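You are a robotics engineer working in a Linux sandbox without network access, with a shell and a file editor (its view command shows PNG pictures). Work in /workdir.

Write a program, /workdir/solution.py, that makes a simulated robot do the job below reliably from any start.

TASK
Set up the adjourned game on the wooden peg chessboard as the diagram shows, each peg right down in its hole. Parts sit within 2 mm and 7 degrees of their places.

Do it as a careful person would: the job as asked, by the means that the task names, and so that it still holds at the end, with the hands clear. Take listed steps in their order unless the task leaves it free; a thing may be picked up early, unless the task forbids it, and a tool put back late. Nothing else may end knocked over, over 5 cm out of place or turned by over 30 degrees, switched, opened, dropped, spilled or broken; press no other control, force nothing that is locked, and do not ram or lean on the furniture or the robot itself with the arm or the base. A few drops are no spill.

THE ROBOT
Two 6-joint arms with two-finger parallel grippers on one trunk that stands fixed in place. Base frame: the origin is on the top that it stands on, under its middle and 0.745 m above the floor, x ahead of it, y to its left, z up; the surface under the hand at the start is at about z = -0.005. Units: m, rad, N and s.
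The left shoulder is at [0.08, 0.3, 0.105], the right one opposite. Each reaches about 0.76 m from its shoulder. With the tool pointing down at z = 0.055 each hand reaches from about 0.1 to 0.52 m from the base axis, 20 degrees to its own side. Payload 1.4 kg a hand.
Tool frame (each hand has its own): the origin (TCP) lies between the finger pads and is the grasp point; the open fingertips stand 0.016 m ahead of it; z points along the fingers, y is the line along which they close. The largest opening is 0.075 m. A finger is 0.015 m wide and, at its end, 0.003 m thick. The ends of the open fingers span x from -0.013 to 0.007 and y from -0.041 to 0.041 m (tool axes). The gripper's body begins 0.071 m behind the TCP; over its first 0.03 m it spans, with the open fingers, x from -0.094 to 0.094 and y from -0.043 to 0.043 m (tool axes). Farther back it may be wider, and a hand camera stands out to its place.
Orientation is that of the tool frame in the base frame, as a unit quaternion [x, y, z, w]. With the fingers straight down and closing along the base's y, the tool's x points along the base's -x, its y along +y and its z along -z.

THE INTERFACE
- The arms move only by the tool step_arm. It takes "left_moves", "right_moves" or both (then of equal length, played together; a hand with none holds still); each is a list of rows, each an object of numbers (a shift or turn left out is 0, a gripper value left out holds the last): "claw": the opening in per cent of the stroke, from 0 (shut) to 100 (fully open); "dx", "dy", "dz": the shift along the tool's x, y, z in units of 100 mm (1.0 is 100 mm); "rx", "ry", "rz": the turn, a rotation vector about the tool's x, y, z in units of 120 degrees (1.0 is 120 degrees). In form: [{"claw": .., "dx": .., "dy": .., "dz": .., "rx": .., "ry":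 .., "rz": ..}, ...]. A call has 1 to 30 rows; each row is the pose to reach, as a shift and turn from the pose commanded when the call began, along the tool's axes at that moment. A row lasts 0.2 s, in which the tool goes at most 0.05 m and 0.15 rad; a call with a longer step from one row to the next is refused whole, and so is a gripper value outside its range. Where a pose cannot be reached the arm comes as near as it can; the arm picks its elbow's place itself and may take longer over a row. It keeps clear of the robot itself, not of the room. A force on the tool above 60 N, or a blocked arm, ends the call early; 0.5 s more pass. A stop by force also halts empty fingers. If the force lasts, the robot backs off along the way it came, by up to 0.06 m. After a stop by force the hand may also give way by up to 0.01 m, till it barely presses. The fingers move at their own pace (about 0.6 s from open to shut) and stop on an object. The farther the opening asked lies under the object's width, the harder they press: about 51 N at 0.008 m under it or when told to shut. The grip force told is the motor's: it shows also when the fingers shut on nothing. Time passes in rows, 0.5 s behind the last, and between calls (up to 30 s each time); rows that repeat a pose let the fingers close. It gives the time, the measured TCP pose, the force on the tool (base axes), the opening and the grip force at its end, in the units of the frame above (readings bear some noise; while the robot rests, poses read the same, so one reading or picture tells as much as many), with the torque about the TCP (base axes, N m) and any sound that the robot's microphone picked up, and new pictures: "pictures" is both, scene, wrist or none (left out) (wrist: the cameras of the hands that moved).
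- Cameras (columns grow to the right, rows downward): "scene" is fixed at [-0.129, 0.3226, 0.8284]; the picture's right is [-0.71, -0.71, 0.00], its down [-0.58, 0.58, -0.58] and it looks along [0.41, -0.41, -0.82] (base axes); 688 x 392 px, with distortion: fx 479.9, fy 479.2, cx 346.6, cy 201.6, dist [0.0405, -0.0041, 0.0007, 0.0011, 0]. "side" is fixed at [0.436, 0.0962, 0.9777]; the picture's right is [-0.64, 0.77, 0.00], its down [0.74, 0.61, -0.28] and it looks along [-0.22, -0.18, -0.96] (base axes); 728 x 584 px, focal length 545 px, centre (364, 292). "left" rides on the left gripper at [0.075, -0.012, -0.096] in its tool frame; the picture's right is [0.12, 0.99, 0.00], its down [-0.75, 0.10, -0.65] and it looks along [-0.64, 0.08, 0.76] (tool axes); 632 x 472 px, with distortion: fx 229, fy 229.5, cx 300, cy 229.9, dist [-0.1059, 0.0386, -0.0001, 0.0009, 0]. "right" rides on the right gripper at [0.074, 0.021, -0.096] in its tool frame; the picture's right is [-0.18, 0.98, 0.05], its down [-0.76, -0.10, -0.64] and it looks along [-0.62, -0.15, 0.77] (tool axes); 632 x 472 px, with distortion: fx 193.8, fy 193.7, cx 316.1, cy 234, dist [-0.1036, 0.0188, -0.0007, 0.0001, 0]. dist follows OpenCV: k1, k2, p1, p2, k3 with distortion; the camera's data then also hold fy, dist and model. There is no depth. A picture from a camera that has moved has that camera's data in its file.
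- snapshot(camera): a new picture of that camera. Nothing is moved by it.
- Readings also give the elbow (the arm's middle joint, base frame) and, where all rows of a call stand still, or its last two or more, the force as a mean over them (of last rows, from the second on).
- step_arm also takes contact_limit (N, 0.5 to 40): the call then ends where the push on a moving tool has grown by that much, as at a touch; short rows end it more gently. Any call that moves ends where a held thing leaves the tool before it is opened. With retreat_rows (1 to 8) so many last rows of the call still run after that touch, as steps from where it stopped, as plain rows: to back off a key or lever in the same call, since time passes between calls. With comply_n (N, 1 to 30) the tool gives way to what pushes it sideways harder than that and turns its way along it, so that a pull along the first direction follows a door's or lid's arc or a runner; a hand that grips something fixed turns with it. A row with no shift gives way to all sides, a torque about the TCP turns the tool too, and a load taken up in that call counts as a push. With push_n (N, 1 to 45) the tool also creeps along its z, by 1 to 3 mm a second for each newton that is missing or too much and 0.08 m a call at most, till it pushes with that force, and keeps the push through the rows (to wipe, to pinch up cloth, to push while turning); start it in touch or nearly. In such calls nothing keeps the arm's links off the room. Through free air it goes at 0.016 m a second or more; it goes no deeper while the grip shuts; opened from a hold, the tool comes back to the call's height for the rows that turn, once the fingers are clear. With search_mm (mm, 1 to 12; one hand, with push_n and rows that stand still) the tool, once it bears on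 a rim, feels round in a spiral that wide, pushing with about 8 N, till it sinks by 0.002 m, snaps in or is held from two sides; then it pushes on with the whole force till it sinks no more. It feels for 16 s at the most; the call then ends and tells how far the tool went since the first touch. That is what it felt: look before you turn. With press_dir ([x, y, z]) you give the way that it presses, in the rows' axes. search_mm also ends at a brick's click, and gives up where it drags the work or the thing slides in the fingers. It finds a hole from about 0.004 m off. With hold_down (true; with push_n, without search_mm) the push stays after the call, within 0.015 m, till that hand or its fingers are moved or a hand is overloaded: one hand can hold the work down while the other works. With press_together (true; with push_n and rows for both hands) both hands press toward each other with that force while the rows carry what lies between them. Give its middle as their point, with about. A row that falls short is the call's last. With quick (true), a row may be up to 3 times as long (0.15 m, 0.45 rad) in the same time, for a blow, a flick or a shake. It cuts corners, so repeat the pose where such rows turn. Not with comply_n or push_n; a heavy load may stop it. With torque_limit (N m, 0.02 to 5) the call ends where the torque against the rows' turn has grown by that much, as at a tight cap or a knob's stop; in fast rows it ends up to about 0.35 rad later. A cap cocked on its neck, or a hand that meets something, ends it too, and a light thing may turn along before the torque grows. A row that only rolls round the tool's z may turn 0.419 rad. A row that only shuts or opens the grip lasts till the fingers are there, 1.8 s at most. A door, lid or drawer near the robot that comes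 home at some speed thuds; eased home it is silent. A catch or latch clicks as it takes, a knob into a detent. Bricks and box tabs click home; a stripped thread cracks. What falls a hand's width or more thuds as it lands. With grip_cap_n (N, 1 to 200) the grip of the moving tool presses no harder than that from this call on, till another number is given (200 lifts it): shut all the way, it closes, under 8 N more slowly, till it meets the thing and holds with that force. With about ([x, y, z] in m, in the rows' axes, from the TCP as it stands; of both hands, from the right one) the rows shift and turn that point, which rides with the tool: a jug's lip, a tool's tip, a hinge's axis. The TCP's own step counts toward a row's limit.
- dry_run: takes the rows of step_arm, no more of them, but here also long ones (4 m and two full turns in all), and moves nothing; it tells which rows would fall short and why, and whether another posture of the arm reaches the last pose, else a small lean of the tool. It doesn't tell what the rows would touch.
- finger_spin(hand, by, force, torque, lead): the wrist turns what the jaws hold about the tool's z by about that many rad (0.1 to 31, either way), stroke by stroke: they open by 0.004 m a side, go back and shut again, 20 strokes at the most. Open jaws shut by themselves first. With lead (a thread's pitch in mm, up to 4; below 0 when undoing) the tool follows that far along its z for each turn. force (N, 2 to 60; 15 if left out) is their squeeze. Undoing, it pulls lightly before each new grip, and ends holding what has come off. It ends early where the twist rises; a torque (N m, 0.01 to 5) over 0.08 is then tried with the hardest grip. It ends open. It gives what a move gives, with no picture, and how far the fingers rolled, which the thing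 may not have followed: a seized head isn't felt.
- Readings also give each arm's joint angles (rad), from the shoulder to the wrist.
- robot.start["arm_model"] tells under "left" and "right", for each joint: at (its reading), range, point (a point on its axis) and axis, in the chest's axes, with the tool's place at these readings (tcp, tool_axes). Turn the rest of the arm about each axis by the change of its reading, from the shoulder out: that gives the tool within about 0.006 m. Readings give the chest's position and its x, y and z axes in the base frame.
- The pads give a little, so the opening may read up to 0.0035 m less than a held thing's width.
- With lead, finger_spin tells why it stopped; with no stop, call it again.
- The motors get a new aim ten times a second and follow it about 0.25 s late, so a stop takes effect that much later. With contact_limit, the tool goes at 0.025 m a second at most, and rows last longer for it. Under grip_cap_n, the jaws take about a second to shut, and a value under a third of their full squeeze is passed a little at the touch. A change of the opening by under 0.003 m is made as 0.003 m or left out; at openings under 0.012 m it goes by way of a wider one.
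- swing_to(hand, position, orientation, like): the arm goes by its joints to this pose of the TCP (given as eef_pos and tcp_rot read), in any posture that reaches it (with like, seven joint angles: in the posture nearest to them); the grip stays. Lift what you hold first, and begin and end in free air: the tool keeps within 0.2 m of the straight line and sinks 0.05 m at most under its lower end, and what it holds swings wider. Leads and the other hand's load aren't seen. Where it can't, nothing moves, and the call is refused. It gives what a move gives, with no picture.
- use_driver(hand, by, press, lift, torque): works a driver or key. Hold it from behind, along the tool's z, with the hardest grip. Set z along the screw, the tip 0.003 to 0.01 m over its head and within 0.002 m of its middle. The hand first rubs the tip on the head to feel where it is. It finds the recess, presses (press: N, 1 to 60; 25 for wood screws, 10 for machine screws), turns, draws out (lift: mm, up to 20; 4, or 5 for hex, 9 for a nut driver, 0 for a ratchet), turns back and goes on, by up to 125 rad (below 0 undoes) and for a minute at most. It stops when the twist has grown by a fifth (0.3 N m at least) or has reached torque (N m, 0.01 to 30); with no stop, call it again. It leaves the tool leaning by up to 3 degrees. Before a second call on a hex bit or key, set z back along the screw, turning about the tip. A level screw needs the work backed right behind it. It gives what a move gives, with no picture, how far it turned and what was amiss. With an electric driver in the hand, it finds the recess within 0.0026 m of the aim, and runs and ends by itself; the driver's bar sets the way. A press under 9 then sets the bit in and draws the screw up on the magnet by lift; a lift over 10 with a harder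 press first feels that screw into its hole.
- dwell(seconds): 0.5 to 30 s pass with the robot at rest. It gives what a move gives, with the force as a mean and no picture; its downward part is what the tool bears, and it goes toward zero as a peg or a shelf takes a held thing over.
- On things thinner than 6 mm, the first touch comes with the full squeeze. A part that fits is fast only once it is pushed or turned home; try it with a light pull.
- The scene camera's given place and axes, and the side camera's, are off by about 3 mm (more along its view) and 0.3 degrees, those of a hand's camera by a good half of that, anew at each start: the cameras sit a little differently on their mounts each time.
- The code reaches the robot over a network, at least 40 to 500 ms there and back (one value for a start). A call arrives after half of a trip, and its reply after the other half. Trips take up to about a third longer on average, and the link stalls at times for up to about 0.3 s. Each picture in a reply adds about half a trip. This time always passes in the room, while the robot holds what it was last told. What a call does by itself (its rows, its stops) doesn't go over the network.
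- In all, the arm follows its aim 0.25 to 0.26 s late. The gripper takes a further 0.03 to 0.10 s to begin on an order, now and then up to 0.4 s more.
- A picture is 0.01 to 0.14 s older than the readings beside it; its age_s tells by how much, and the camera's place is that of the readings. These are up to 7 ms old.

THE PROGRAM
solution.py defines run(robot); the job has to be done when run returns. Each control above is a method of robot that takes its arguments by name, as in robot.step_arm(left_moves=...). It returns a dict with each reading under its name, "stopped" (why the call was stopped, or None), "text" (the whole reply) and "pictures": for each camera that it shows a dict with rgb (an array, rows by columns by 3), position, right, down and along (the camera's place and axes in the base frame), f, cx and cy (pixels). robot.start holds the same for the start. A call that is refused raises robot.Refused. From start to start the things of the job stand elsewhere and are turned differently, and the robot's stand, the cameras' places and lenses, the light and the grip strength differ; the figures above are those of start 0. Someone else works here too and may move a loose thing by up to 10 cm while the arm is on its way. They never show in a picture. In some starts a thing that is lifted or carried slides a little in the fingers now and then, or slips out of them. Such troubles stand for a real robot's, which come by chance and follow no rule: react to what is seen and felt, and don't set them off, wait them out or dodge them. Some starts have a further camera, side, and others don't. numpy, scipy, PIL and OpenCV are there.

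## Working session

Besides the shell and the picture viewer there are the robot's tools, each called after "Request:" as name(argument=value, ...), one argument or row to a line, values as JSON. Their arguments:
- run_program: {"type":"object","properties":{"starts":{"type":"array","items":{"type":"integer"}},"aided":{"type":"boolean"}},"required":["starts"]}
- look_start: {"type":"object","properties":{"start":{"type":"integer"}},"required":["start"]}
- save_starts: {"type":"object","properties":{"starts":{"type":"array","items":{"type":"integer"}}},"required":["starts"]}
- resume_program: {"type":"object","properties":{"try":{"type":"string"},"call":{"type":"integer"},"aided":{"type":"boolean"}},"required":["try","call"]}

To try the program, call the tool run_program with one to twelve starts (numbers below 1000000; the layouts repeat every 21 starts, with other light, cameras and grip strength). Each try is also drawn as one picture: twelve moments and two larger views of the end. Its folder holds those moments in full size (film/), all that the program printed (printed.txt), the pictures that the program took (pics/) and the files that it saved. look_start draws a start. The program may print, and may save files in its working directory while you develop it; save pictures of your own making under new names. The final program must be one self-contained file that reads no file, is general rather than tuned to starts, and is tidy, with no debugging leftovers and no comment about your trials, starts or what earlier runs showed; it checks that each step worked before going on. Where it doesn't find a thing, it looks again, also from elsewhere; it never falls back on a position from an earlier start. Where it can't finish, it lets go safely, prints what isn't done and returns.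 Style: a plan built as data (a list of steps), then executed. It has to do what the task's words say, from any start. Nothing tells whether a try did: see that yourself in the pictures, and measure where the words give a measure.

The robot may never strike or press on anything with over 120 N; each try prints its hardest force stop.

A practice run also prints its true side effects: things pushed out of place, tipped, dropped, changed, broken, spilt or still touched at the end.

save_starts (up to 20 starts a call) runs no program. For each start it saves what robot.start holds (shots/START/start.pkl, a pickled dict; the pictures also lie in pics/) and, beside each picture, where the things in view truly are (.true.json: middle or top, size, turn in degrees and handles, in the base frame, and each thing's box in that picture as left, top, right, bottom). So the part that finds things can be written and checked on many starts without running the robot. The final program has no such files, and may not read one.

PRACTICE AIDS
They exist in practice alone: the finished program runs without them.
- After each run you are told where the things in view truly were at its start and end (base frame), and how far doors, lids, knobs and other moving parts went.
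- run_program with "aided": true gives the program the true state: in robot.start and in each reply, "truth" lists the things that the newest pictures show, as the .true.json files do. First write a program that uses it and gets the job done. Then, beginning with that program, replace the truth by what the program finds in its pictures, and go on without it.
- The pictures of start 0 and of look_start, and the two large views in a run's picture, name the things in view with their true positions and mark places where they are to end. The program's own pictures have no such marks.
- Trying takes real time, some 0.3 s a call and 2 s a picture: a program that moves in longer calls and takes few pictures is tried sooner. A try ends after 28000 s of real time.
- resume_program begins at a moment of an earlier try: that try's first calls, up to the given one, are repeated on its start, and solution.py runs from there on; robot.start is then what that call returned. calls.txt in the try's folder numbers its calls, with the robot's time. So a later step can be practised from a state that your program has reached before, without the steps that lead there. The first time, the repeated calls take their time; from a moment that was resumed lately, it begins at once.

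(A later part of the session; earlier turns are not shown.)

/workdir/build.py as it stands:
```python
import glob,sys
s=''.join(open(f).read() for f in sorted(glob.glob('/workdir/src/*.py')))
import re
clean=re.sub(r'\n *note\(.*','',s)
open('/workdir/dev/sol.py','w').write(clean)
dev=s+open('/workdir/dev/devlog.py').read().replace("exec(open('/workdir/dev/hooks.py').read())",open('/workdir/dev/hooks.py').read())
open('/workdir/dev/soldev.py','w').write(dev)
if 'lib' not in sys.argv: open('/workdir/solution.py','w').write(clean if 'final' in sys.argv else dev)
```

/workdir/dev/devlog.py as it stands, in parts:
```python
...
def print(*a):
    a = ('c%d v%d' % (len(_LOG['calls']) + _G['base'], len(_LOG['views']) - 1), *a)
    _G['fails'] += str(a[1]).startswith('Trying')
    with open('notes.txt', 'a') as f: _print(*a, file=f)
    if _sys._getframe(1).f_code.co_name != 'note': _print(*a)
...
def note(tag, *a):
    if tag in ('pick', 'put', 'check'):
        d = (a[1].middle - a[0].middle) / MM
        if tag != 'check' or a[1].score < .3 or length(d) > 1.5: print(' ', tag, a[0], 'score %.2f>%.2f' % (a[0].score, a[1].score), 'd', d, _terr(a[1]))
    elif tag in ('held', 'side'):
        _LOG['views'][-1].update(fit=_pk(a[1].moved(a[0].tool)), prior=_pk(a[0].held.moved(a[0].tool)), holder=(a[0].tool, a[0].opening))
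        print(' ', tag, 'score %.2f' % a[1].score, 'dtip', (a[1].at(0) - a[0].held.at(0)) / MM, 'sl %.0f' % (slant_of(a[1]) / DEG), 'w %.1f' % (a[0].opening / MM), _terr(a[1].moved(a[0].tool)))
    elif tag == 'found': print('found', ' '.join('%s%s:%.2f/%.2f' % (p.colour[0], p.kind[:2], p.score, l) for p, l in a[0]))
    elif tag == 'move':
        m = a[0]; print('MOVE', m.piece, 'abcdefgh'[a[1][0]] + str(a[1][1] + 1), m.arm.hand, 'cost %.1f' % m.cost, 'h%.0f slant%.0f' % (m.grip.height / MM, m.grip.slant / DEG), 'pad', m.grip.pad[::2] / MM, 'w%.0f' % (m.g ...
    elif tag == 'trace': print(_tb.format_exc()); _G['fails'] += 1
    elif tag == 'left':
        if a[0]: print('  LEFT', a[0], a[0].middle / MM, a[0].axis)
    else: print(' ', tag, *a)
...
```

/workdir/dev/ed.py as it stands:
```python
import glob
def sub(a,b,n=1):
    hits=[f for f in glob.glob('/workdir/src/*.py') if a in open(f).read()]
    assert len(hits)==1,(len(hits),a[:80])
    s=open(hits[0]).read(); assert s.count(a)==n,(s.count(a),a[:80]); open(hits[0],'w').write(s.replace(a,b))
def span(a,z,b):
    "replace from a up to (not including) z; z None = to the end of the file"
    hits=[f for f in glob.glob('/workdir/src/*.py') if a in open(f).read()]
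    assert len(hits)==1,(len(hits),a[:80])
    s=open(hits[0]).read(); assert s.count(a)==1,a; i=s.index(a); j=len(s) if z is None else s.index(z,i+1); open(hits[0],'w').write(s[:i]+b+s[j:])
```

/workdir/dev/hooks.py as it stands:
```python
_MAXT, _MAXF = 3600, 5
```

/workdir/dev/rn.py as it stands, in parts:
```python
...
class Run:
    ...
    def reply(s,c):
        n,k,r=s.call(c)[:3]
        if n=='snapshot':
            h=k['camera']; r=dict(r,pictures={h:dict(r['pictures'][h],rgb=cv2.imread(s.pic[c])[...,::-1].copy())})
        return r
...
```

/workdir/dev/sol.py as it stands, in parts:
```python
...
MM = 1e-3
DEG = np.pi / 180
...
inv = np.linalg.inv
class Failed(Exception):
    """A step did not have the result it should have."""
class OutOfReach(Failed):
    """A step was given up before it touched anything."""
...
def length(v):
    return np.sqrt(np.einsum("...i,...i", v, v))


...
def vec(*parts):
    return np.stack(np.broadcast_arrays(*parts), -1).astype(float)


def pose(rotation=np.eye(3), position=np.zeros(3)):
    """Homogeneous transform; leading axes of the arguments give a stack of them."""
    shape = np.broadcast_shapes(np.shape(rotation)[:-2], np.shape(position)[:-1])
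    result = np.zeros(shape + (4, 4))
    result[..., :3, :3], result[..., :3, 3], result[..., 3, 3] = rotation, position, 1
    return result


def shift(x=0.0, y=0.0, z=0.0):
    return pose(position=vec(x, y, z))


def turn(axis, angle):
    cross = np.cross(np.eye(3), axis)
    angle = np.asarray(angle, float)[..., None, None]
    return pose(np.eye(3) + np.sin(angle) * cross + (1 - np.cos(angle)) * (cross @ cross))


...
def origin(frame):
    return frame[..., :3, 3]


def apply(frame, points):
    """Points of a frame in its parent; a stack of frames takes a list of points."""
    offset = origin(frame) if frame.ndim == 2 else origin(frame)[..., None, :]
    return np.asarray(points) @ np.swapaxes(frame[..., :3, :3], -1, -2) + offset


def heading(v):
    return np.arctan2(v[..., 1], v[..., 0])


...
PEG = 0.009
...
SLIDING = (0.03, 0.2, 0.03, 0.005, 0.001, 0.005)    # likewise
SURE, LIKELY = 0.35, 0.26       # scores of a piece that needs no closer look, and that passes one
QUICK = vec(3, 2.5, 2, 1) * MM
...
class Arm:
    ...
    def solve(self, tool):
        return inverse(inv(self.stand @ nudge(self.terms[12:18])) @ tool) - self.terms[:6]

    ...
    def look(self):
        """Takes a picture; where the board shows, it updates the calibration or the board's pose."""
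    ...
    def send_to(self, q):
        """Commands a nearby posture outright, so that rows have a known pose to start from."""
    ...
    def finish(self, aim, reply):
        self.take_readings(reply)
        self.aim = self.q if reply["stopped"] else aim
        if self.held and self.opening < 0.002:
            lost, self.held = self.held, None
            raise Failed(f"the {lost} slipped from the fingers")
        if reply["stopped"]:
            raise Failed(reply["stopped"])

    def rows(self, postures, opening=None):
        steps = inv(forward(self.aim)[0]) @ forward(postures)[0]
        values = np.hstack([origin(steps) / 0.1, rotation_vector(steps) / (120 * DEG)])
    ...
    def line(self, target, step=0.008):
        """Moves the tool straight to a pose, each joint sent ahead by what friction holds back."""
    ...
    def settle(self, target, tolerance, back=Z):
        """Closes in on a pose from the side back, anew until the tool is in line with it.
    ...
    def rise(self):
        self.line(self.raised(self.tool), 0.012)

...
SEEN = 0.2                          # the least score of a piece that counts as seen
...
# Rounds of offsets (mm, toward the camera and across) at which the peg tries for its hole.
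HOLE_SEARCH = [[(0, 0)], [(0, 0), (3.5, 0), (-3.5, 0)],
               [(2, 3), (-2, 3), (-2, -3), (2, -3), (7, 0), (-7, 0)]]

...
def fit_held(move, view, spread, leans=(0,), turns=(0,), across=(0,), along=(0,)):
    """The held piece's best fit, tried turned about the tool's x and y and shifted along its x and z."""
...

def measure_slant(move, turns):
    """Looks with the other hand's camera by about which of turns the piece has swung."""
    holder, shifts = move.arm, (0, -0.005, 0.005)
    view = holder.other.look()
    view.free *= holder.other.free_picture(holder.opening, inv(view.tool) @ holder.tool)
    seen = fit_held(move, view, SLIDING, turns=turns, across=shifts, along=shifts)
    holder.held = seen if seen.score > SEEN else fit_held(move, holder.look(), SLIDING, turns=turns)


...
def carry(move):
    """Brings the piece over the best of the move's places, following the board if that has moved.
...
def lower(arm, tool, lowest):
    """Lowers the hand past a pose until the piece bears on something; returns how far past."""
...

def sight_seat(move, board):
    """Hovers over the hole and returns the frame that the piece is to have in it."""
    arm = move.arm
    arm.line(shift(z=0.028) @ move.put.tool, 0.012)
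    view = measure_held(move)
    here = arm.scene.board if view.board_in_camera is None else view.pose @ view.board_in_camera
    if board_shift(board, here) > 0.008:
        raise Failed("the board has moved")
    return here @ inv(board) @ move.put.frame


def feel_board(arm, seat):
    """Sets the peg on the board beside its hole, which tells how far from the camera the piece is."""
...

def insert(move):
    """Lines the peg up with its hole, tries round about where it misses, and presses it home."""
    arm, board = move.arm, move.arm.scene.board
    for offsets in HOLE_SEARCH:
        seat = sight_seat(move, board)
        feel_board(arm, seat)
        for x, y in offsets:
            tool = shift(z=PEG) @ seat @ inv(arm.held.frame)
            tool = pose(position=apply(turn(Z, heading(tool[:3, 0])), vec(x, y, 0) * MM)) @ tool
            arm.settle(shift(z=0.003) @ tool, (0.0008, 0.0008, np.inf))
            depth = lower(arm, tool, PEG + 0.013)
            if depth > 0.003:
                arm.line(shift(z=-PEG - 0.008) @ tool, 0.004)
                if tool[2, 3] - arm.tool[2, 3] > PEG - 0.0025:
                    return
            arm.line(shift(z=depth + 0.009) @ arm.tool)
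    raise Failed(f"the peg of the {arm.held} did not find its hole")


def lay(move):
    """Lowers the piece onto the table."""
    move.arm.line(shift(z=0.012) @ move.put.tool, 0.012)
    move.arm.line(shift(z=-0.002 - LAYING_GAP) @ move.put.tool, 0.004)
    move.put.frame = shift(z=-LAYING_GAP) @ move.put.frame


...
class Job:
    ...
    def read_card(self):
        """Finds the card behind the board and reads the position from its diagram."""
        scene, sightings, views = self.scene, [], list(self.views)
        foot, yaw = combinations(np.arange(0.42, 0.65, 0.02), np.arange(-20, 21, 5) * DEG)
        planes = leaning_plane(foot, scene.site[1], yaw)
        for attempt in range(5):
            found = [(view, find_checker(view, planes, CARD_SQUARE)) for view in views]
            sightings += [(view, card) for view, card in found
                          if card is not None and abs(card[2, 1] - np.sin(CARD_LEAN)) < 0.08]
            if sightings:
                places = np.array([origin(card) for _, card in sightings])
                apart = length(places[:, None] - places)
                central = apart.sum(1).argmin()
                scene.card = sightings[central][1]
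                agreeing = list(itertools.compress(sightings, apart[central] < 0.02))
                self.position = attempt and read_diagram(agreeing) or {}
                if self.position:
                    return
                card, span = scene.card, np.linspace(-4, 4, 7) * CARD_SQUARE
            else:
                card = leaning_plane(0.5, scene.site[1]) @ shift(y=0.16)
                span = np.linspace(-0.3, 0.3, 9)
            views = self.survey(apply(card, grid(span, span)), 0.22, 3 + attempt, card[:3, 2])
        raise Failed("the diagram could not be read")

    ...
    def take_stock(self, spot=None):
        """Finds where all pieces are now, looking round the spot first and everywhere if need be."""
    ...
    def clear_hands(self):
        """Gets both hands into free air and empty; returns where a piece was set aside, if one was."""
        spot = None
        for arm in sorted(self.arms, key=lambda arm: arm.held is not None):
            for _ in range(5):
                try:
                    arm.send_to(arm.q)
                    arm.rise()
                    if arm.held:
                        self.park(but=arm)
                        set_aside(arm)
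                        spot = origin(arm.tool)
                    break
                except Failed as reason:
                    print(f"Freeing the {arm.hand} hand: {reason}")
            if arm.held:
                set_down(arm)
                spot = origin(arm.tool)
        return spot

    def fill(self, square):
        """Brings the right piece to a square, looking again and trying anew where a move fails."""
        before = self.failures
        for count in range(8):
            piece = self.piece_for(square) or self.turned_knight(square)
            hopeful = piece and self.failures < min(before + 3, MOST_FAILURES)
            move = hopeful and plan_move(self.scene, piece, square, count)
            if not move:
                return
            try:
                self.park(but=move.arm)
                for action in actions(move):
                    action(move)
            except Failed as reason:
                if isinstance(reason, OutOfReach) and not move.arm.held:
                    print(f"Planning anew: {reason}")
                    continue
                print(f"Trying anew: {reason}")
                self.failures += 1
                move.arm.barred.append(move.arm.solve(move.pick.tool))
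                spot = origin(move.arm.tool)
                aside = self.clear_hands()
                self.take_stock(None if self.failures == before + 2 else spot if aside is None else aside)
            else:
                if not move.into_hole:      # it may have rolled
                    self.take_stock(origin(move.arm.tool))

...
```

```bash
cd /workdir/dev; grep -n -A8 "class Failed" ../src/*.py; cat > e7.py <<'E'
from ed import *
sub('''SURE, LIKELY =''','''PIVOTING = (0.05, 0.05, 0.01, 0.0003, 0.0003, 0.0003)   # likewise
SURE, LIKELY =''')
sub('''def measure_slant(move, turns):''','''def measure_pivot(move, turns=(0,)):
    """Looks how far a push on its peg has turned the piece in the fingers."""
    seen = fit_held(move, move.arm.look(), PIVOTING, turns=turns)
    note("pivot", move.arm, seen)
    if seen.score > SEEN:
        move.arm.held = seen


def measure_slant(move, turns):''')
span('def sight_seat(move, board):','    arm.line(shift(z=0.028)','''def sight_seat(move):
    """Hovers over the hole and returns the frame that the piece is to have in it."""
    arm, board = move.arm, move.arm.scene.board
''')
span('def insert(move):','def lay(move):','''def try_hole(arm, seat, offset):
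    """Lowers the peg at this offset from its hole and presses on; returns whether it went home."""
    tool = shift(z=PEG) @ seat @ inv(arm.held.frame)
    tool = pose(position=apply(turn(Z, heading(tool[:3, 0])), vec(*offset, 0) * MM)) @ tool
    arm.settle(shift(z=0.003) @ tool, (0.0008, 0.0008, np.inf))
    depth = lower(arm, tool, PEG + 0.013)
    note("down", offset, round(depth / MM, 1), origin(arm.tool - tool) / MM)
    if depth > 0.003 + length(origin(tool - arm.tool)[:2]):
        arm.line(shift(z=-PEG - 0.008) @ tool, 0.004)
        note("press", origin(arm.tool - tool) / MM)
        *aside, depth = origin(tool - arm.tool)
        if depth > PEG - 0.0025 and np.hypot(*aside) < 0.006:
            return True
    arm.line(shift(z=depth + 0.009) @ arm.tool)
    return False


def insert(move):
    """Puts the peg into its hole, measuring anew and trying round about where it misses."""
    arm = move.arm
    for offsets in HOLE_SEARCH:
        seat = sight_seat(move)
        feel_board(arm, seat)
        measure_pivot(move)
        if any(try_hole(arm, seat, offset) for offset in offsets):
            return
        measure_pivot(move, np.arange(-14, 15, 7) * DEG)
        arm.rise()
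        carry(move)
    raise Failed(f"the peg of the {arm.held} did not find its hole")


''')
sub('''HOLE_SEARCH = [[(0, 0)], [(0, 0), (3.5, 0), (-3.5, 0)],
               [(2, 3), (-2, 3), (-2, -3), (2, -3), (7, 0), (-7, 0)]]''','''HOLE_SEARCH = [[(0, 0)], [(0, 0)], [(0, 0), (3.5, 0), (-3.5, 0)], [(2, 3), (-2, 3), (-2, -3), (2, -3)]]''')
sub('''        self.aim = self.q if reply["stopped"] else aim
''','''        held_back = "out of reach" in reply["text"]
        self.aim = self.q if reply["stopped"] or held_back else aim
''')
sub('''            raise Failed(reply["stopped"])
''','''            raise Failed(reply["stopped"])
        if held_back:
            raise OutOfReach(f"the {self.hand} hand came too near the robot")
''')
sub('''            for _ in range(5):
                try:
                    arm.send_to(arm.q)
                    arm.rise()
''','''            for attempt in range(5):
                try:
                    arm.send_to(arm.q)
                    if attempt:     # away from the robot
                        arm.line(shift(x=0.008) @ arm.tool)
                    arm.rise()
''')
span('''                if isinstance(reason, OutOfReach) and not move.arm.held:''','''            else:
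                if not move.into_hole:''','''                print(f"Trying anew: {reason}")
                untouched, spot = isinstance(reason, OutOfReach) and not move.arm.held, origin(move.arm.tool)
                move.arm.barred.append(move.arm.solve(move.pick.tool))
                aside = self.clear_hands()
                if not untouched:
                    self.failures += 1
                    self.take_stock(None if self.failures == before + 2 else spot if aside is None else aside)
''')
E
python e7.py; sed -i "s/elif tag in ('held', 'side'):/elif tag in ('held', 'side', 'pivot'):/; s/_G\['fails'\] += str(a\[1\]).startswith('Trying')/_G['fails'] += str(a[1]).startswith('Trying') and 'too near' not in str(a[1])/" devlog.py; cd ..; python build.py; grep -h "MOVE" runs/022*/notes.txt | awk '$9>15' | cut -c1-150
```

```text
../src/10_geometry.py:28:class Failed(Exception):
../src/10_geometry.py-29-    """A step did not have the result it should have."""
../src/10_geometry.py-30-
../src/10_geometry.py-31-
../src/10_geometry.py-32-class OutOfReach(Failed):
../src/10_geometry.py-33-    """A step was given up before it touched anything."""
../src/10_geometry.py-34-
../src/10_geometry.py-35-
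../src/10_geometry.py-36-# ---------------------------------------------------------------- geometry
c315 v60 MOVE red pawn a6 right cost 34.5 h12 slant-120 pad [-4.5 11. ] w20 open 22  stopover at [ 482.5 -295.6    9.8]
c493 v79 MOVE red pawn h5 right cost 16.9 h30 slant20 pad [-1.  7.] w14 open 22   at [ 124.4 -359.8   19.8]
c772 v104 MOVE red knight f6 right cost 23.4 h24 slant0 pad [-4.5 11. ] w47 open 55  stopover at [ 278.9 -267.2    8.4]
c815 v111 MOVE red knight f6 left cost 21.7 h12 slant90 pad [-2.5  9.5] w20 open 34  stopover at [143.5  42.6   6.9]
c858 v118 MOVE red knight f6 right cost 26.1 h12 slant-100 pad [-2.5  9.5] w20 open 34  stopover at [125.9 -23.4   6.4]
c902 v125 MOVE red knight f6 right cost 31.3 h12 slant-100 pad [-2.5  9.5] w20 open 34  stopover at [144.1  46.8   5.2]
c947 v132 MOVE red knight f6 right cost 34.4 h37 slant-100 pad [-4.  12.5] w19 open 33 swing  at [144.6  45.2   6.3]
c1120 v148 MOVE red queen c7 right cost 20.7 h51 slant-80 pad [-4.5 11. ] w14 open 28 swing  at [ 140.4 -297.9    8.6]
c1180 v154 MOVE cream king g1 right cost 15.6 h53 slant-100 pad [-2.5  9.5] w14 open 28 swing  at [ 144.1 -198.7    8.1]
c711 v101 MOVE cream queen d3 right cost 21.3 h12 slant100 pad [-2.5  9.5] w20 open 34  stopover at [ 88.3 -75.4   8.9]
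c872 v139 MOVE cream queen d3 left cost 54.3 h28 slant0 pad [ 2. 11.] w57 open 71  stopover at [52.8 33.5  9.8]
c1097 v161 MOVE red king h8 right cost 24.2 h32 slant0 pad [-2.5  9.5] w64 open 75  stopover at [ 186.1 -481.     7.5]
c791 v97 MOVE red queen c7 right cost 30.7 h28 slant0 pad [-4.5 11. ] w57 open 71  stopover at [ 160.1 -326.2    8.4]
c822 v103 MOVE red queen c7 right cost 33.6 h41 slant100 pad [-4.  12.5] w14 open 22  stopover at [ 159.7 -327.1    8.8]
c894 v121 MOVE red queen c7 right cost 23.5 h41 slant80 pad [-4.5 11. ] w14 open 28  stopover at [ 215.5 -342.5    8. ]
c721 v108 MOVE cream knight e5 left cost 20.5 h12 slant90 pad [-1.  7.] w20 open 34  stopover at [155.1  -9.9   9.5]
c1005 v149 MOVE cream queen d3 left cost 18.0 h51 slant-100 pad [-2.5  9.5] w14 open 28 swing  at [473.3 224.4   8. ]
c1218 v174 MOVE red queen c7 right cost 20.2 h12 slant100 pad [-2.5  9.5] w20 open 34  stopover at [ 154.9 -346.2    8.4]
c1255 v181 MOVE red queen c7 right cost 25.0 h41 slant-120 pad [ 2. 11.] w14 open 22  stopover at [ 154.5 -346.2    9.6]
c1454 v204 MOVE red king h8 right cost 21.8 h32 slant0 pad [ 2. 11.] w64 open 75  stopover at [ 332.2 -228.7    7.5]
c809 v103 MOVE red queen c7 right cost 16.8 h41 slant90 pad [-2.5  9.5] w14 open 28  stopover at [100.  -56.1   8.1]
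c616 v90 MOVE cream knight e5 left cost 15.5 h12 slant90 pad [-1.  7.] w20 open 34  stopover at [370.1 179.9   9. ]
c659 v97 MOVE cream knight e5 right cost 21.1 h12 slant90 pad [-2.5  9.5] w20 open 34  stopover at [163.3 -15.    7.5]
c705 v104 MOVE cream knight e5 right cost 21.8 h37 slant-100 pad [-4.5 11. ] w19 open 33 swing  at [ 127.3 -110.4    7.8]
c801 v114 MOVE red knight f6 right cost 16.1 h12 slant90 pad [-2.5  9.5] w20 open 34  stopover at [ 366.1 -356.8    7.8]
c845 v121 MOVE red knight f6 right cost 16.0 h37 slant-100 pad [-4.5 11. ] w19 open 33 swing  at [ 146.3 -131.1    7.3]
c989 v135 MOVE red queen c7 right cost 20.3 h28 slant0 pad [-2.5  9.5] w57 open 71  stopover at [ 173.9 -379.     8.2]
c1203 v153 MOVE cream king g1 left cost 15.7 h12 slant90 pad [-1.  7.] w20 open 34  stopover at [127.3 182.5   8.6]
c693 v105 MOVE cream queen d3 right cost 17.4 h41 slant100 pad [-4.5 11. ] w14 open 28  stopover at [ 162.  -298.4    9.5]
c809 v104 MOVE red queen c7 right cost 19.9 h12 slant100 pad [-2.5  9.5] w20 open 34  stopover at [ 177.4 -292.3    8.3]
```

Request:
run_program(
  starts=[112,114,116,122,124,120,105,119],
  aided=true,
)

```text
start 112: the program ran to its end; ended at 2077 s after 1143 calls; force stops 0; side effects: none; picture: runs/023_start112/film.png
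truly, at the start (base frame, m): wooden peg chessboard middle [0.341, -0.028, 0.01], turned -86.0 degrees; cream peg king middle [0.128, 0.046, 0.007], turned 110.0 degrees; cream peg queen middle [0.145, 0.112, 0.008], turned 53.0 degrees; cream peg rook middle [0.187, 0.225, 0.022], turned -55.0 degrees; cream peg bishop middle [0.254, 0.238, 0.025], turned 0.0 degrees; cream peg knight middle [0.179, -0.023, 0.023], turned -146.0 degrees; cream peg pawn middle [0.451, 0.181, 0.019], turned 29.0 degrees; cream peg pawn middle [0.389, 0.258, 0.019], turned -56.0 degrees; cream peg pawn middle [0.361, 0.153, 0.024], turned 158.0 degrees; red peg king middle [0.173, -0.113, 0.007], turned -31.0 degrees; red peg queen middle [0.292, -0.352, 0.008], turned 4.0 degrees; red peg rook middle [0.108, -0.13, 0.022], turned 12.0 degrees; red peg bishop middle [0.228, -0.23, 0.007], turned 70.0 degrees; red peg knight middle [0.394, -0.364, 0.023], turned -14.0 degrees; red peg pawn middle [0.344, -0.332, 0.019], turned 173.0 degrees; red peg pawn middle [0.389, -0.3, 0.019], turned 83.0 degrees
truly, at the end (base frame, m): wooden peg chessboard middle [0.341, -0.028, 0.01], turned -86.0 degrees; cream peg king middle [0.255, -0.099, 0.044], turned -164.0 degrees; cream peg queen middle [0.302, -0.018, 0.041], turned 43.0 degrees; cream peg rook middle [0.251, -0.047, 0.035], turned -177.0 degrees; cream peg bishop middle [0.298, 0.034, 0.038], turned 35.0 degrees; cream peg knight middle [0.355, -0.04, 0.036], turned -86.0 degrees; cream peg pawn middle [0.309, -0.122, 0.032], turned -5.0 degrees; cream peg pawn middle [0.322, 0.062, 0.032], turned -27.0 degrees; cream peg pawn middle [0.279, -0.071, 0.032], turned -122.0 degrees; red peg king middle [0.438, -0.113, 0.044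], turned 129.0 degrees; red peg queen middle [0.404, 0.015, 0.041], turned -168.0 degrees; red peg rook middle [0.435, -0.061, 0.035], turned 54.0 degrees; red peg bishop middle [0.352, 0.012, 0.038], turned -173.0 degrees; red peg knight middle [0.383, -0.064, 0.036], turned -87.0 degrees; red peg pawn middle [0.36, -0.118, 0.032], turned 107.0 degrees; red peg pawn middle [0.41, -0.089, 0.032], turned 8.0 degrees
c372 v63 Trying anew: the red pawn does not show where it was
c1143 v172 The position is set up
c1143 v172 real 2098 cpu 249 MB 552

start 114: the program ran to its end; ended at 2178 s after 1391 calls; force stops 0; side effects: none; picture: runs/023_start114/film.png
truly, at the start (base frame, m): wooden peg chessboard middle [0.324, -0.013, 0.005], turned -96.0 degrees; cream peg king middle [0.089, 0.011, 0.002], turned 37.0 degrees; cream peg queen middle [0.144, 0.283, 0.002], turned -175.0 degrees; cream peg rook middle [0.419, 0.141, 0.016], turned -164.0 degrees; cream peg bishop middle [0.3, 0.261, 0.008], turned -175.0 degrees; cream peg knight middle [0.53, 0.18, 0.017], turned 107.0 degrees; cream peg pawn middle [0.411, 0.206, 0.013], turned -117.0 degrees; cream peg pawn middle [0.125, 0.149, 0.013], turned -15.0 degrees; cream peg pawn middle [0.363, 0.261, 0.013], turned 36.0 degrees; red peg king middle [0.257, -0.255, 0.002], turned 103.0 degrees; red peg queen middle [0.418, -0.231, 0.002], turned -80.0 degrees; red peg rook middle [0.366, -0.338, 0.016], turned 125.0 degrees; red peg bishop middle [0.266, -0.339, 0.02], turned 139.0 degrees; red peg knight middle [0.414, -0.185, 0.017], turned 44.0 degrees; red peg pawn middle [0.118, -0.136, 0.013], turned -121.0 degrees; red peg pawn middle [0.186, -0.239, 0.013], turned -96.0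 degrees
truly, at the end (base frame, m): wooden peg chessboard middle [0.324, -0.013, 0.005], turned -96.0 degrees; cream peg king middle [0.227, -0.067, 0.039], turned 10.0 degrees; cream peg queen middle [0.287, 0.005, 0.035], turned 62.0 degrees; cream peg rook middle [0.232, -0.016, 0.029], turned 165.0 degrees; cream peg bishop middle [0.293, 0.056, 0.033], turned -59.0 degrees; cream peg knight middle [0.335, -0.027, 0.03], turned -97.0 degrees; cream peg pawn middle [0.255, -0.044, 0.026], turned -159.0 degrees; cream peg pawn middle [0.275, -0.099, 0.026], turned 122.0 degrees; cream peg pawn middle [0.321, 0.079, 0.026], turned 5.0 degrees; red peg king middle [0.405, -0.113, 0.039], turned 77.0 degrees; red peg queen middle [0.393, 0.019, 0.035], turned 25.0 degrees; red peg rook middle [0.41, -0.062, 0.029], turned 150.0 degrees; red peg bishop middle [0.342, 0.025, 0.033], turned -83.0 degrees; red peg knight middle [0.358, -0.055, 0.03], turned -98.0 degrees; red peg pawn middle [0.373, 0.074, 0.026], turned 168.0 degrees; red peg pawn middle [0.327, -0.104, 0.026], turned 3.0 degrees
c190 v44 Trying anew: the cream pawn does not show where it was
c877 v134 Trying anew: the cream bishop cannot be put down as it is held
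c977 v147 Trying anew: the left hand came too near the robot
c982 v147 Trying anew: the left hand came too near the robot
c1391 v208 The position is set up
c1391 v208 real 2473 cpu 375 MB 1081

start 116: the program ran to its end; ended at 1743 s after 1173 calls; force stops 0; side effects: none; picture: runs/023_start116/film.png
truly, at the start (base frame, m): wooden peg chessboard middle [0.342, -0.045, 0.005], turned -90.0 degrees; cream peg king middle [0.129, 0.121, 0.002], turned -41.0 degrees; cream peg queen middle [0.375, 0.22, 0.003], turned -11.0 degrees; cream peg rook middle [0.425, 0.214, 0.016], turned 60.0 degrees; cream peg bishop middle [0.113, 0.025, 0.02], turned -131.0 degrees; cream peg knight middle [0.481, 0.131, 0.018], turned 116.0 degrees; cream peg pawn middle [0.222, 0.126, 0.014], turned 151.0 degrees; cream peg pawn middle [0.126, -0.049, 0.014], turned -69.0 degrees; cream peg pawn middle [0.158, -0.002, 0.014], turned -70.0 degrees; red peg king middle [0.434, -0.204, 0.002], turned -131.0 degrees; red peg queen middle [0.116, -0.192, 0.003], turned -168.0 degrees; red peg rook middle [0.148, -0.094, 0.016], turned -53.0 degrees; red peg bishop middle [0.329, -0.346, 0.02], turned -20.0 degrees; red peg knight middle [0.285, -0.359, 0.018], turned -28.0 degrees; red peg pawn middle [0.179, -0.053, 0.014], turned -161.0 degrees; red peg pawn middle [0.413, -0.331, 0.014], turned 66.0 degrees
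truly, at the end (base frame, m): wooden peg chessboard middle [0.342, -0.045, 0.005], turned -90.0 degrees; cream peg king middle [0.251, -0.111, 0.039], turned 43.0 degrees; cream peg queen middle [0.303, -0.032, 0.036], turned -143.0 degrees; cream peg rook middle [0.251, -0.059, 0.029], turned 38.0 degrees; cream peg bishop middle [0.303, 0.02, 0.033], turned -96.0 degrees; cream peg knight middle [0.355, -0.058, 0.031], turned -90.0 degrees; cream peg pawn middle [0.329, 0.046, 0.027], turned -99.0 degrees; cream peg pawn middle [0.303, -0.136, 0.027], turned -18.0 degrees; cream peg pawn middle [0.277, -0.084, 0.027], turned -151.0 degrees; red peg king middle [0.433, -0.135, 0.039], turned 140.0 degrees; red peg queen middle [0.407, -0.006, 0.036], turned 127.0 degrees; red peg rook middle [0.433, -0.084, 0.029], turned -56.0 degrees; red peg bishop middle [0.354, -0.006, 0.033], turned 14.0 degrees; red peg knight middle [0.381, -0.084, 0.031], turned -90.0 degrees; red peg pawn middle [0.381, 0.046, 0.027], turned -24.0 degrees; red peg pawn middle [0.355, -0.136, 0.027], turned 56.0 degrees
c1173 v189 The position is set up
c1173 v189 real 2378 cpu 595 MB 1235

start 122: the program ran to its end; ended at 2458 s after 1713 calls; force stops 0; side effects: none; picture: runs/023_start122/film.png
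truly, at the start (base frame, m): wooden peg chessboard middle [0.312, -0.02, 0.006], turned -95.0 degrees; cream peg king middle [0.142, -0.004, 0.003], turned -144.0 degrees; cream peg queen middle [0.218, 0.255, 0.003], turned -161.0 degrees; cream peg rook middle [0.5, 0.238, 0.017], turned 1.0 degrees; cream peg bishop middle [0.084, 0.14, 0.021], turned -47.0 degrees; cream peg knight middle [0.285, 0.245, 0.019], turned -165.0 degrees; cream peg pawn middle [0.362, 0.114, 0.003], turned 23.0 degrees; cream peg pawn middle [0.086, 0.095, 0.014], turned 37.0 degrees; cream peg pawn middle [0.327, 0.253, 0.014], turned 62.0 degrees; red peg king middle [0.422, -0.338, 0.003], turned 40.0 degrees; red peg queen middle [0.119, -0.175, 0.003], turned -47.0 degrees; red peg rook middle [0.407, -0.238, 0.017], turned 60.0 degrees; red peg bishop middle [0.085, 0.017, 0.021], turned -56.0 degrees; red peg knight middle [0.234, -0.336, 0.019], turned 167.0 degrees; red peg pawn middle [0.345, -0.156, 0.01], turned -148.0 degrees; red peg pawn middle [0.274, -0.304, 0.014], turned 162.0 degrees
truly, at the end (base frame, m): wooden peg chessboard middle [0.312, -0.02, 0.006], turned -95.0 degrees; cream peg king middle [0.217, -0.077, 0.04], turned 155.0 degrees; cream peg queen middle [0.274, -0.003, 0.037], turned 11.0 degrees; cream peg rook middle [0.221, -0.025, 0.03], turned -113.0 degrees; cream peg bishop middle [0.279, 0.048, 0.034], turned -91.0 degrees; cream peg knight middle [0.325, -0.033, 0.032], turned -87.0 degrees; cream peg pawn middle [0.266, -0.107, 0.027], turned -164.0 degrees; cream peg pawn middle [0.245, -0.053, 0.027], turned 52.0 degrees; cream peg pawn middle [0.307, 0.072, 0.027], turned 12.0 degrees; red peg king middle [0.396, -0.118, 0.04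], turned 74.0 degrees; red peg queen middle [0.381, 0.014, 0.037], turned 175.0 degrees; red peg rook middle [0.4, -0.066, 0.03], turned -12.0 degrees; red peg bishop middle [0.329, 0.018, 0.034], turned -19.0 degrees; red peg knight middle [0.348, -0.062, 0.032], turned -96.0 degrees; red peg pawn middle [0.359, 0.068, 0.027], turned 32.0 degrees; red peg pawn middle [0.372, -0.09, 0.027], turned -111.0 degrees
c285 v53 Trying anew: the red pawn slipped from the fingers
c314 v59   [robot] right hand would fall short: row 4 (row 4: the arm would meet the robot's body; short by 0.004 m and 0.0 rad; no clear posture reaches the last pose from here; it does with the tool turned by [-0.175,
c314 v59 Trying anew: the right hand would come too near the robot
c429 v74 Trying anew: the cream rook cannot be put down as it is held
c476 v81 Trying anew: the cream rook slipped from the fingers
c655 v111 Trying anew: the cream knight slipped from the fingers
c970 v154 Trying anew: the cream bishop slipped from the fingers
c1713 v255 The position is set up
c1713 v255 real 2876 cpu 507 MB 1038

start 124: the program ran to its end; ended at 1987 s after 1296 calls; force stops 0; side effects: none; picture: runs/023_start124/film.png
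truly, at the start (base frame, m): wooden peg chessboard middle [0.318, -0.014, 0.005], turned -94.0 degrees; cream peg king middle [0.535, 0.235, 0.002], turned 108.0 degrees; cream peg queen middle [0.059, 0.165, 0.002], turned -79.0 degrees; cream peg rook middle [0.26, 0.241, 0.016], turned -21.0 degrees; cream peg bishop middle [0.109, 0.005, 0.019], turned -71.0 degrees; cream peg knight middle [0.443, 0.133, 0.017], turned -36.0 degrees; cream peg pawn middle [0.46, 0.274, 0.013], turned 94.0 degrees; cream peg pawn middle [0.136, 0.068, 0.013], turned 0.0 degrees; cream peg pawn middle [0.119, 0.118, 0.013], turned -78.0 degrees; red peg king middle [0.4, -0.183, 0.002], turned 165.0 degrees; red peg queen middle [0.113, -0.15, 0.002], turned -77.0 degrees; red peg rook middle [0.342, -0.349, 0.016], turned 96.0 degrees; red peg bishop middle [0.215, -0.275, 0.019], turned 150.0 degrees; red peg knight middle [0.416, -0.246, 0.017], turned 96.0 degrees; red peg pawn middle [0.137, -0.045, 0.013], turned -122.0 degrees; red peg pawn middle [0.137, -0.21, 0.013], turned -111.0 degrees
truly, at the end (base frame, m): wooden peg chessboard middle [0.318, -0.014, 0.005], turned -94.0 degrees; cream peg king middle [0.223, -0.073, 0.039], turned 138.0 degrees; cream peg queen middle [0.28, 0.001, 0.035], turned -103.0 degrees; cream peg rook middle [0.226, -0.021, 0.029], turned 9.0 degrees; cream peg bishop middle [0.283, 0.053, 0.032], turned -134.0 degrees; cream peg knight middle [0.33, -0.028, 0.03], turned -94.0 degrees; cream peg pawn middle [0.311, 0.078, 0.026], turned 62.0 degrees; cream peg pawn middle [0.273, -0.102, 0.026], turned 7.0 degrees; cream peg pawn middle [0.25, -0.048, 0.026], turned -21.0 degrees; red peg king middle [0.403, -0.111, 0.039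], turned 74.0 degrees; red peg queen middle [0.385, 0.02, 0.035], turned 80.0 degrees; red peg rook middle [0.406, -0.059, 0.029], turned 131.0 degrees; red peg bishop middle [0.333, 0.024, 0.032], turned -137.0 degrees; red peg knight middle [0.354, -0.056, 0.03], turned -95.0 degrees; red peg pawn middle [0.363, 0.074, 0.026], turned -40.0 degrees; red peg pawn middle [0.324, -0.106, 0.026], turned -32.0 degrees
c690 v99 Trying anew: the cream queen slipped from the fingers
c719 v105   [robot] left hand would fall short: row 1, 2, 3, 4 (row 1: the arm would meet the robot's body; short by 0.02 m and 0.0 rad; another posture of the arm reaches the last pose)
c719 v105 Trying anew: the left hand would come too near the robot
c737 v106 Trying anew: the cream queen slipped from the fingers
c1197 v192 Trying anew: the left hand came too near the robot
c1203 v192 Trying anew: no free way for the right arm
c1207 v192 Trying anew: no free way for the right arm
c1296 v206 The position is set up
c1296 v206 real 2525 cpu 605 MB 779

start 120: the program ran to its end; ended at 1720 s after 1158 calls; force stops 0; side effects: none; picture: runs/023_start120/film.png
truly, at the start (base frame, m): wooden peg chessboard middle [0.33, -0.041, 0.008], turned -85.0 degrees; cream peg king middle [0.203, 0.124, 0.005], turned 14.0 degrees; cream peg queen middle [0.402, 0.126, 0.006], turned 153.0 degrees; cream peg rook middle [0.443, 0.234, 0.02], turned -21.0 degrees; cream peg bishop middle [0.151, 0.138, 0.023], turned -49.0 degrees; cream peg knight middle [0.322, 0.215, 0.021], turned 153.0 degrees; cream peg pawn middle [0.363, 0.26, 0.017], turned -112.0 degrees; cream peg pawn middle [0.449, 0.137, 0.017], turned 104.0 degrees; cream peg pawn middle [0.156, -0.02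, 0.017], turned -73.0 degrees; red peg king middle [0.465, -0.202, 0.005], turned 11.0 degrees; red peg queen middle [0.23, -0.25, 0.006], turned 44.0 degrees; red peg rook middle [0.509, -0.258, 0.02], turned 101.0 degrees; red peg bishop middle [0.155, -0.117, 0.023], turned -31.0 degrees; red peg knight middle [0.218, -0.301, 0.021], turned -95.0 degrees; red peg pawn middle [0.108, -0.083, 0.017], turned 101.0 degrees; red peg pawn middle [0.355, -0.335, 0.017], turned 19.0 degrees
truly, at the end (base frame, m): wooden peg chessboard middle [0.33, -0.041, 0.008], turned -85.0 degrees; cream peg king middle [0.244, -0.114, 0.042], turned 47.0 degrees; cream peg queen middle [0.29, -0.031, 0.039], turned -48.0 degrees; cream peg rook middle [0.24, -0.062, 0.033], turned 32.0 degrees; cream peg bishop middle [0.286, 0.02, 0.036], turned -75.0 degrees; cream peg knight middle [0.344, -0.053, 0.034], turned -86.0 degrees; cream peg pawn middle [0.31, 0.048, 0.03], turned -47.0 degrees; cream peg pawn middle [0.299, -0.135, 0.03], turned 76.0 degrees; cream peg pawn middle [0.268, -0.086, 0.03], turned 59.0 degrees; red peg king middle [0.428, -0.124, 0.042], turned 38.0 degrees; red peg queen middle [0.391, 0.003, 0.039], turned 37.0 degrees; red peg rook middle [0.424, -0.073, 0.033], turned -160.0 degrees; red peg bishop middle [0.339, -0.002, 0.036], turned -78.0 degrees; red peg knight middle [0.372, -0.077, 0.034], turned -86.0 degrees; red peg pawn middle [0.361, 0.053, 0.03], turned 151.0 degrees; red peg pawn middle [0.35, -0.131, 0.03], turned 159.0 degrees
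c631 v93 Trying anew: the red knight does not show where it was
c827 v133 Trying anew: the red bishop slipped from the fingers
c1158 v178 The position is set up
c1158 v178 real 1886 cpu 280 MB 724

start 105: the program ran to its end; ended at 1431 s after 1038 calls; force stops 0; side effects: none; picture: runs/023_start105/film.png
truly, at the start (base frame, m): wooden peg chessboard middle [0.334, -0.044, 0.006], turned -90.0 degrees; cream peg king middle [0.134, 0.223, 0.003], turned 9.0 degrees; cream peg queen middle [0.179, -0.127, 0.004], turned -157.0 degrees; cream peg rook middle [0.452, 0.202, 0.018], turned -31.0 degrees; cream peg bishop middle [0.226, 0.149, 0.026], turned -133.0 degrees; cream peg knight middle [0.363, 0.27, 0.019], turned 94.0 degrees; cream peg pawn middle [0.077, 0.032, 0.015], turned 67.0 degrees; cream peg pawn middle [0.44, 0.148, 0.015], turned -176.0 degrees; cream peg pawn middle [0.269, 0.19, 0.015], turned -134.0 degrees; red peg king middle [0.321, -0.341, 0.003], turned -169.0 degrees; red peg queen middle [0.136, 0.066, 0.004], turned 83.0 degrees; red peg rook middle [0.17, -0.306, 0.018], turned 75.0 degrees; red peg bishop middle [0.267, -0.322, 0.021], turned -1.0 degrees; red peg knight middle [0.44, -0.214, 0.019], turned 40.0 degrees; red peg pawn middle [0.372, -0.309, 0.015], turned 6.0 degrees; red peg pawn middle [0.239, -0.303, 0.003], turned 2.0 degrees
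truly, at the end (base frame, m): wooden peg chessboard middle [0.334, -0.044, 0.006], turned -89.0 degrees; cream peg king middle [0.244, -0.11, 0.04], turned 41.0 degrees; cream peg queen middle [0.295, -0.032, 0.037], turned 113.0 degrees; cream peg rook middle [0.243, -0.058, 0.031], turned 7.0 degrees; cream peg bishop middle [0.294, 0.02, 0.034], turned -114.0 degrees; cream peg knight middle [0.347, -0.057, 0.032], turned -90.0 degrees; cream peg pawn middle [0.269, -0.084, 0.028], turned 164.0 degrees; cream peg pawn middle [0.296, -0.136, 0.028], turned -139.0 degrees; cream peg pawn middle [0.32, 0.047, 0.028], turned -96.0 degrees; red peg king middle [0.425, -0.134, 0.04], turned 149.0 degrees; red peg queen middle [0.398, -0.005, 0.037], turned 73.0 degrees; red peg rook middle [0.425, -0.083, 0.031], turned 136.0 degrees; red peg bishop middle [0.346, -0.005, 0.034], turned 19.0 degrees; red peg knight middle [0.373, -0.083, 0.032], turned -90.0 degrees; red peg pawn middle [0.372, 0.047, 0.028], turned 167.0 degrees; red peg pawn middle [0.348, -0.135, 0.028], turned 172.0 degrees
c1038 v151 The position is set up
c1038 v151 real 1872 cpu 308 MB 852

start 119: the program ran to its end; ended at 1677 s after 1153 calls; force stops 0; side effects: none; picture: runs/023_start119/film.png
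truly, at the start (base frame, m): wooden peg chessboard middle [0.333, -0.18, 0.003], turned -82.0 degrees; cream peg king middle [0.319, 0.081, 0.001], turned -81.0 degrees; cream peg queen middle [0.081, -0.072, 0.001], turned -146.0 degrees; cream peg rook middle [0.481, 0.11, 0.015], turned 118.0 degrees; cream peg bishop middle [0.435, 0.005, 0.018], turned -147.0 degrees; cream peg knight middle [0.149, -0.138, 0.016], turned 169.0 degrees; cream peg pawn middle [0.058, -0.133, 0.012], turned 6.0 degrees; cream peg pawn middle [0.172, 0.005, 0.012], turned 71.0 degrees; cream peg pawn middle [0.152, 0.063, 0.012], turned -20.0 degrees; red peg king middle [0.168, -0.484, 0.001], turned -124.0 degrees; red peg queen middle [0.161, -0.302, 0.001], turned 151.0 degrees; red peg rook middle [0.402, -0.322, 0.015], turned 37.0 degrees; red peg bishop middle [0.27, -0.528, 0.018], turned -72.0 degrees; red peg knight middle [0.463, -0.42, 0.016], turned 89.0 degrees; red peg pawn middle [0.246, -0.475, 0.012], turned -10.0 degrees; red peg pawn middle [0.451, -0.317, 0.012], turned 48.0 degrees
truly, at the end (base frame, m): wooden peg chessboard middle [0.333, -0.18, 0.003], turned -82.0 degrees; cream peg king middle [0.252, -0.257, 0.037], turned -163.0 degrees; cream peg queen middle [0.293, -0.172, 0.034], turned -162.0 degrees; cream peg rook middle [0.244, -0.205, 0.028], turned 6.0 degrees; cream peg bishop middle [0.286, -0.121, 0.031], turned -89.0 degrees; cream peg knight middle [0.348, -0.191, 0.029], turned -82.0 degrees; cream peg pawn middle [0.307, -0.276, 0.025], turned 46.0 degrees; cream peg pawn middle [0.274, -0.227, 0.025], turned -152.0 degrees; cream peg pawn middle [0.308, -0.092, 0.025], turned -69.0 degrees; red peg king middle [0.435,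 -0.258, 0.037], turned 150.0 degrees; red peg queen middle [0.392, -0.132, 0.034], turned 86.0 degrees; red peg rook middle [0.428, -0.206, 0.028], turned 25.0 degrees; red peg bishop middle [0.341, -0.14, 0.031], turned 35.0 degrees; red peg knight middle [0.377, -0.213, 0.029], turned -82.0 degrees; red peg pawn middle [0.406, -0.235, 0.025], turned -21.0 degrees; red peg pawn middle [0.359, -0.084, 0.025], turned 89.0 degrees
c146 v41 Trying anew: the cream pawn does not show where it was
c750 v114 Leaving out a viewpoint: the left hand came too near the robot
c1153 v175 The position is set up
c1153 v175 real 2136 cpu 385 MB 941
```

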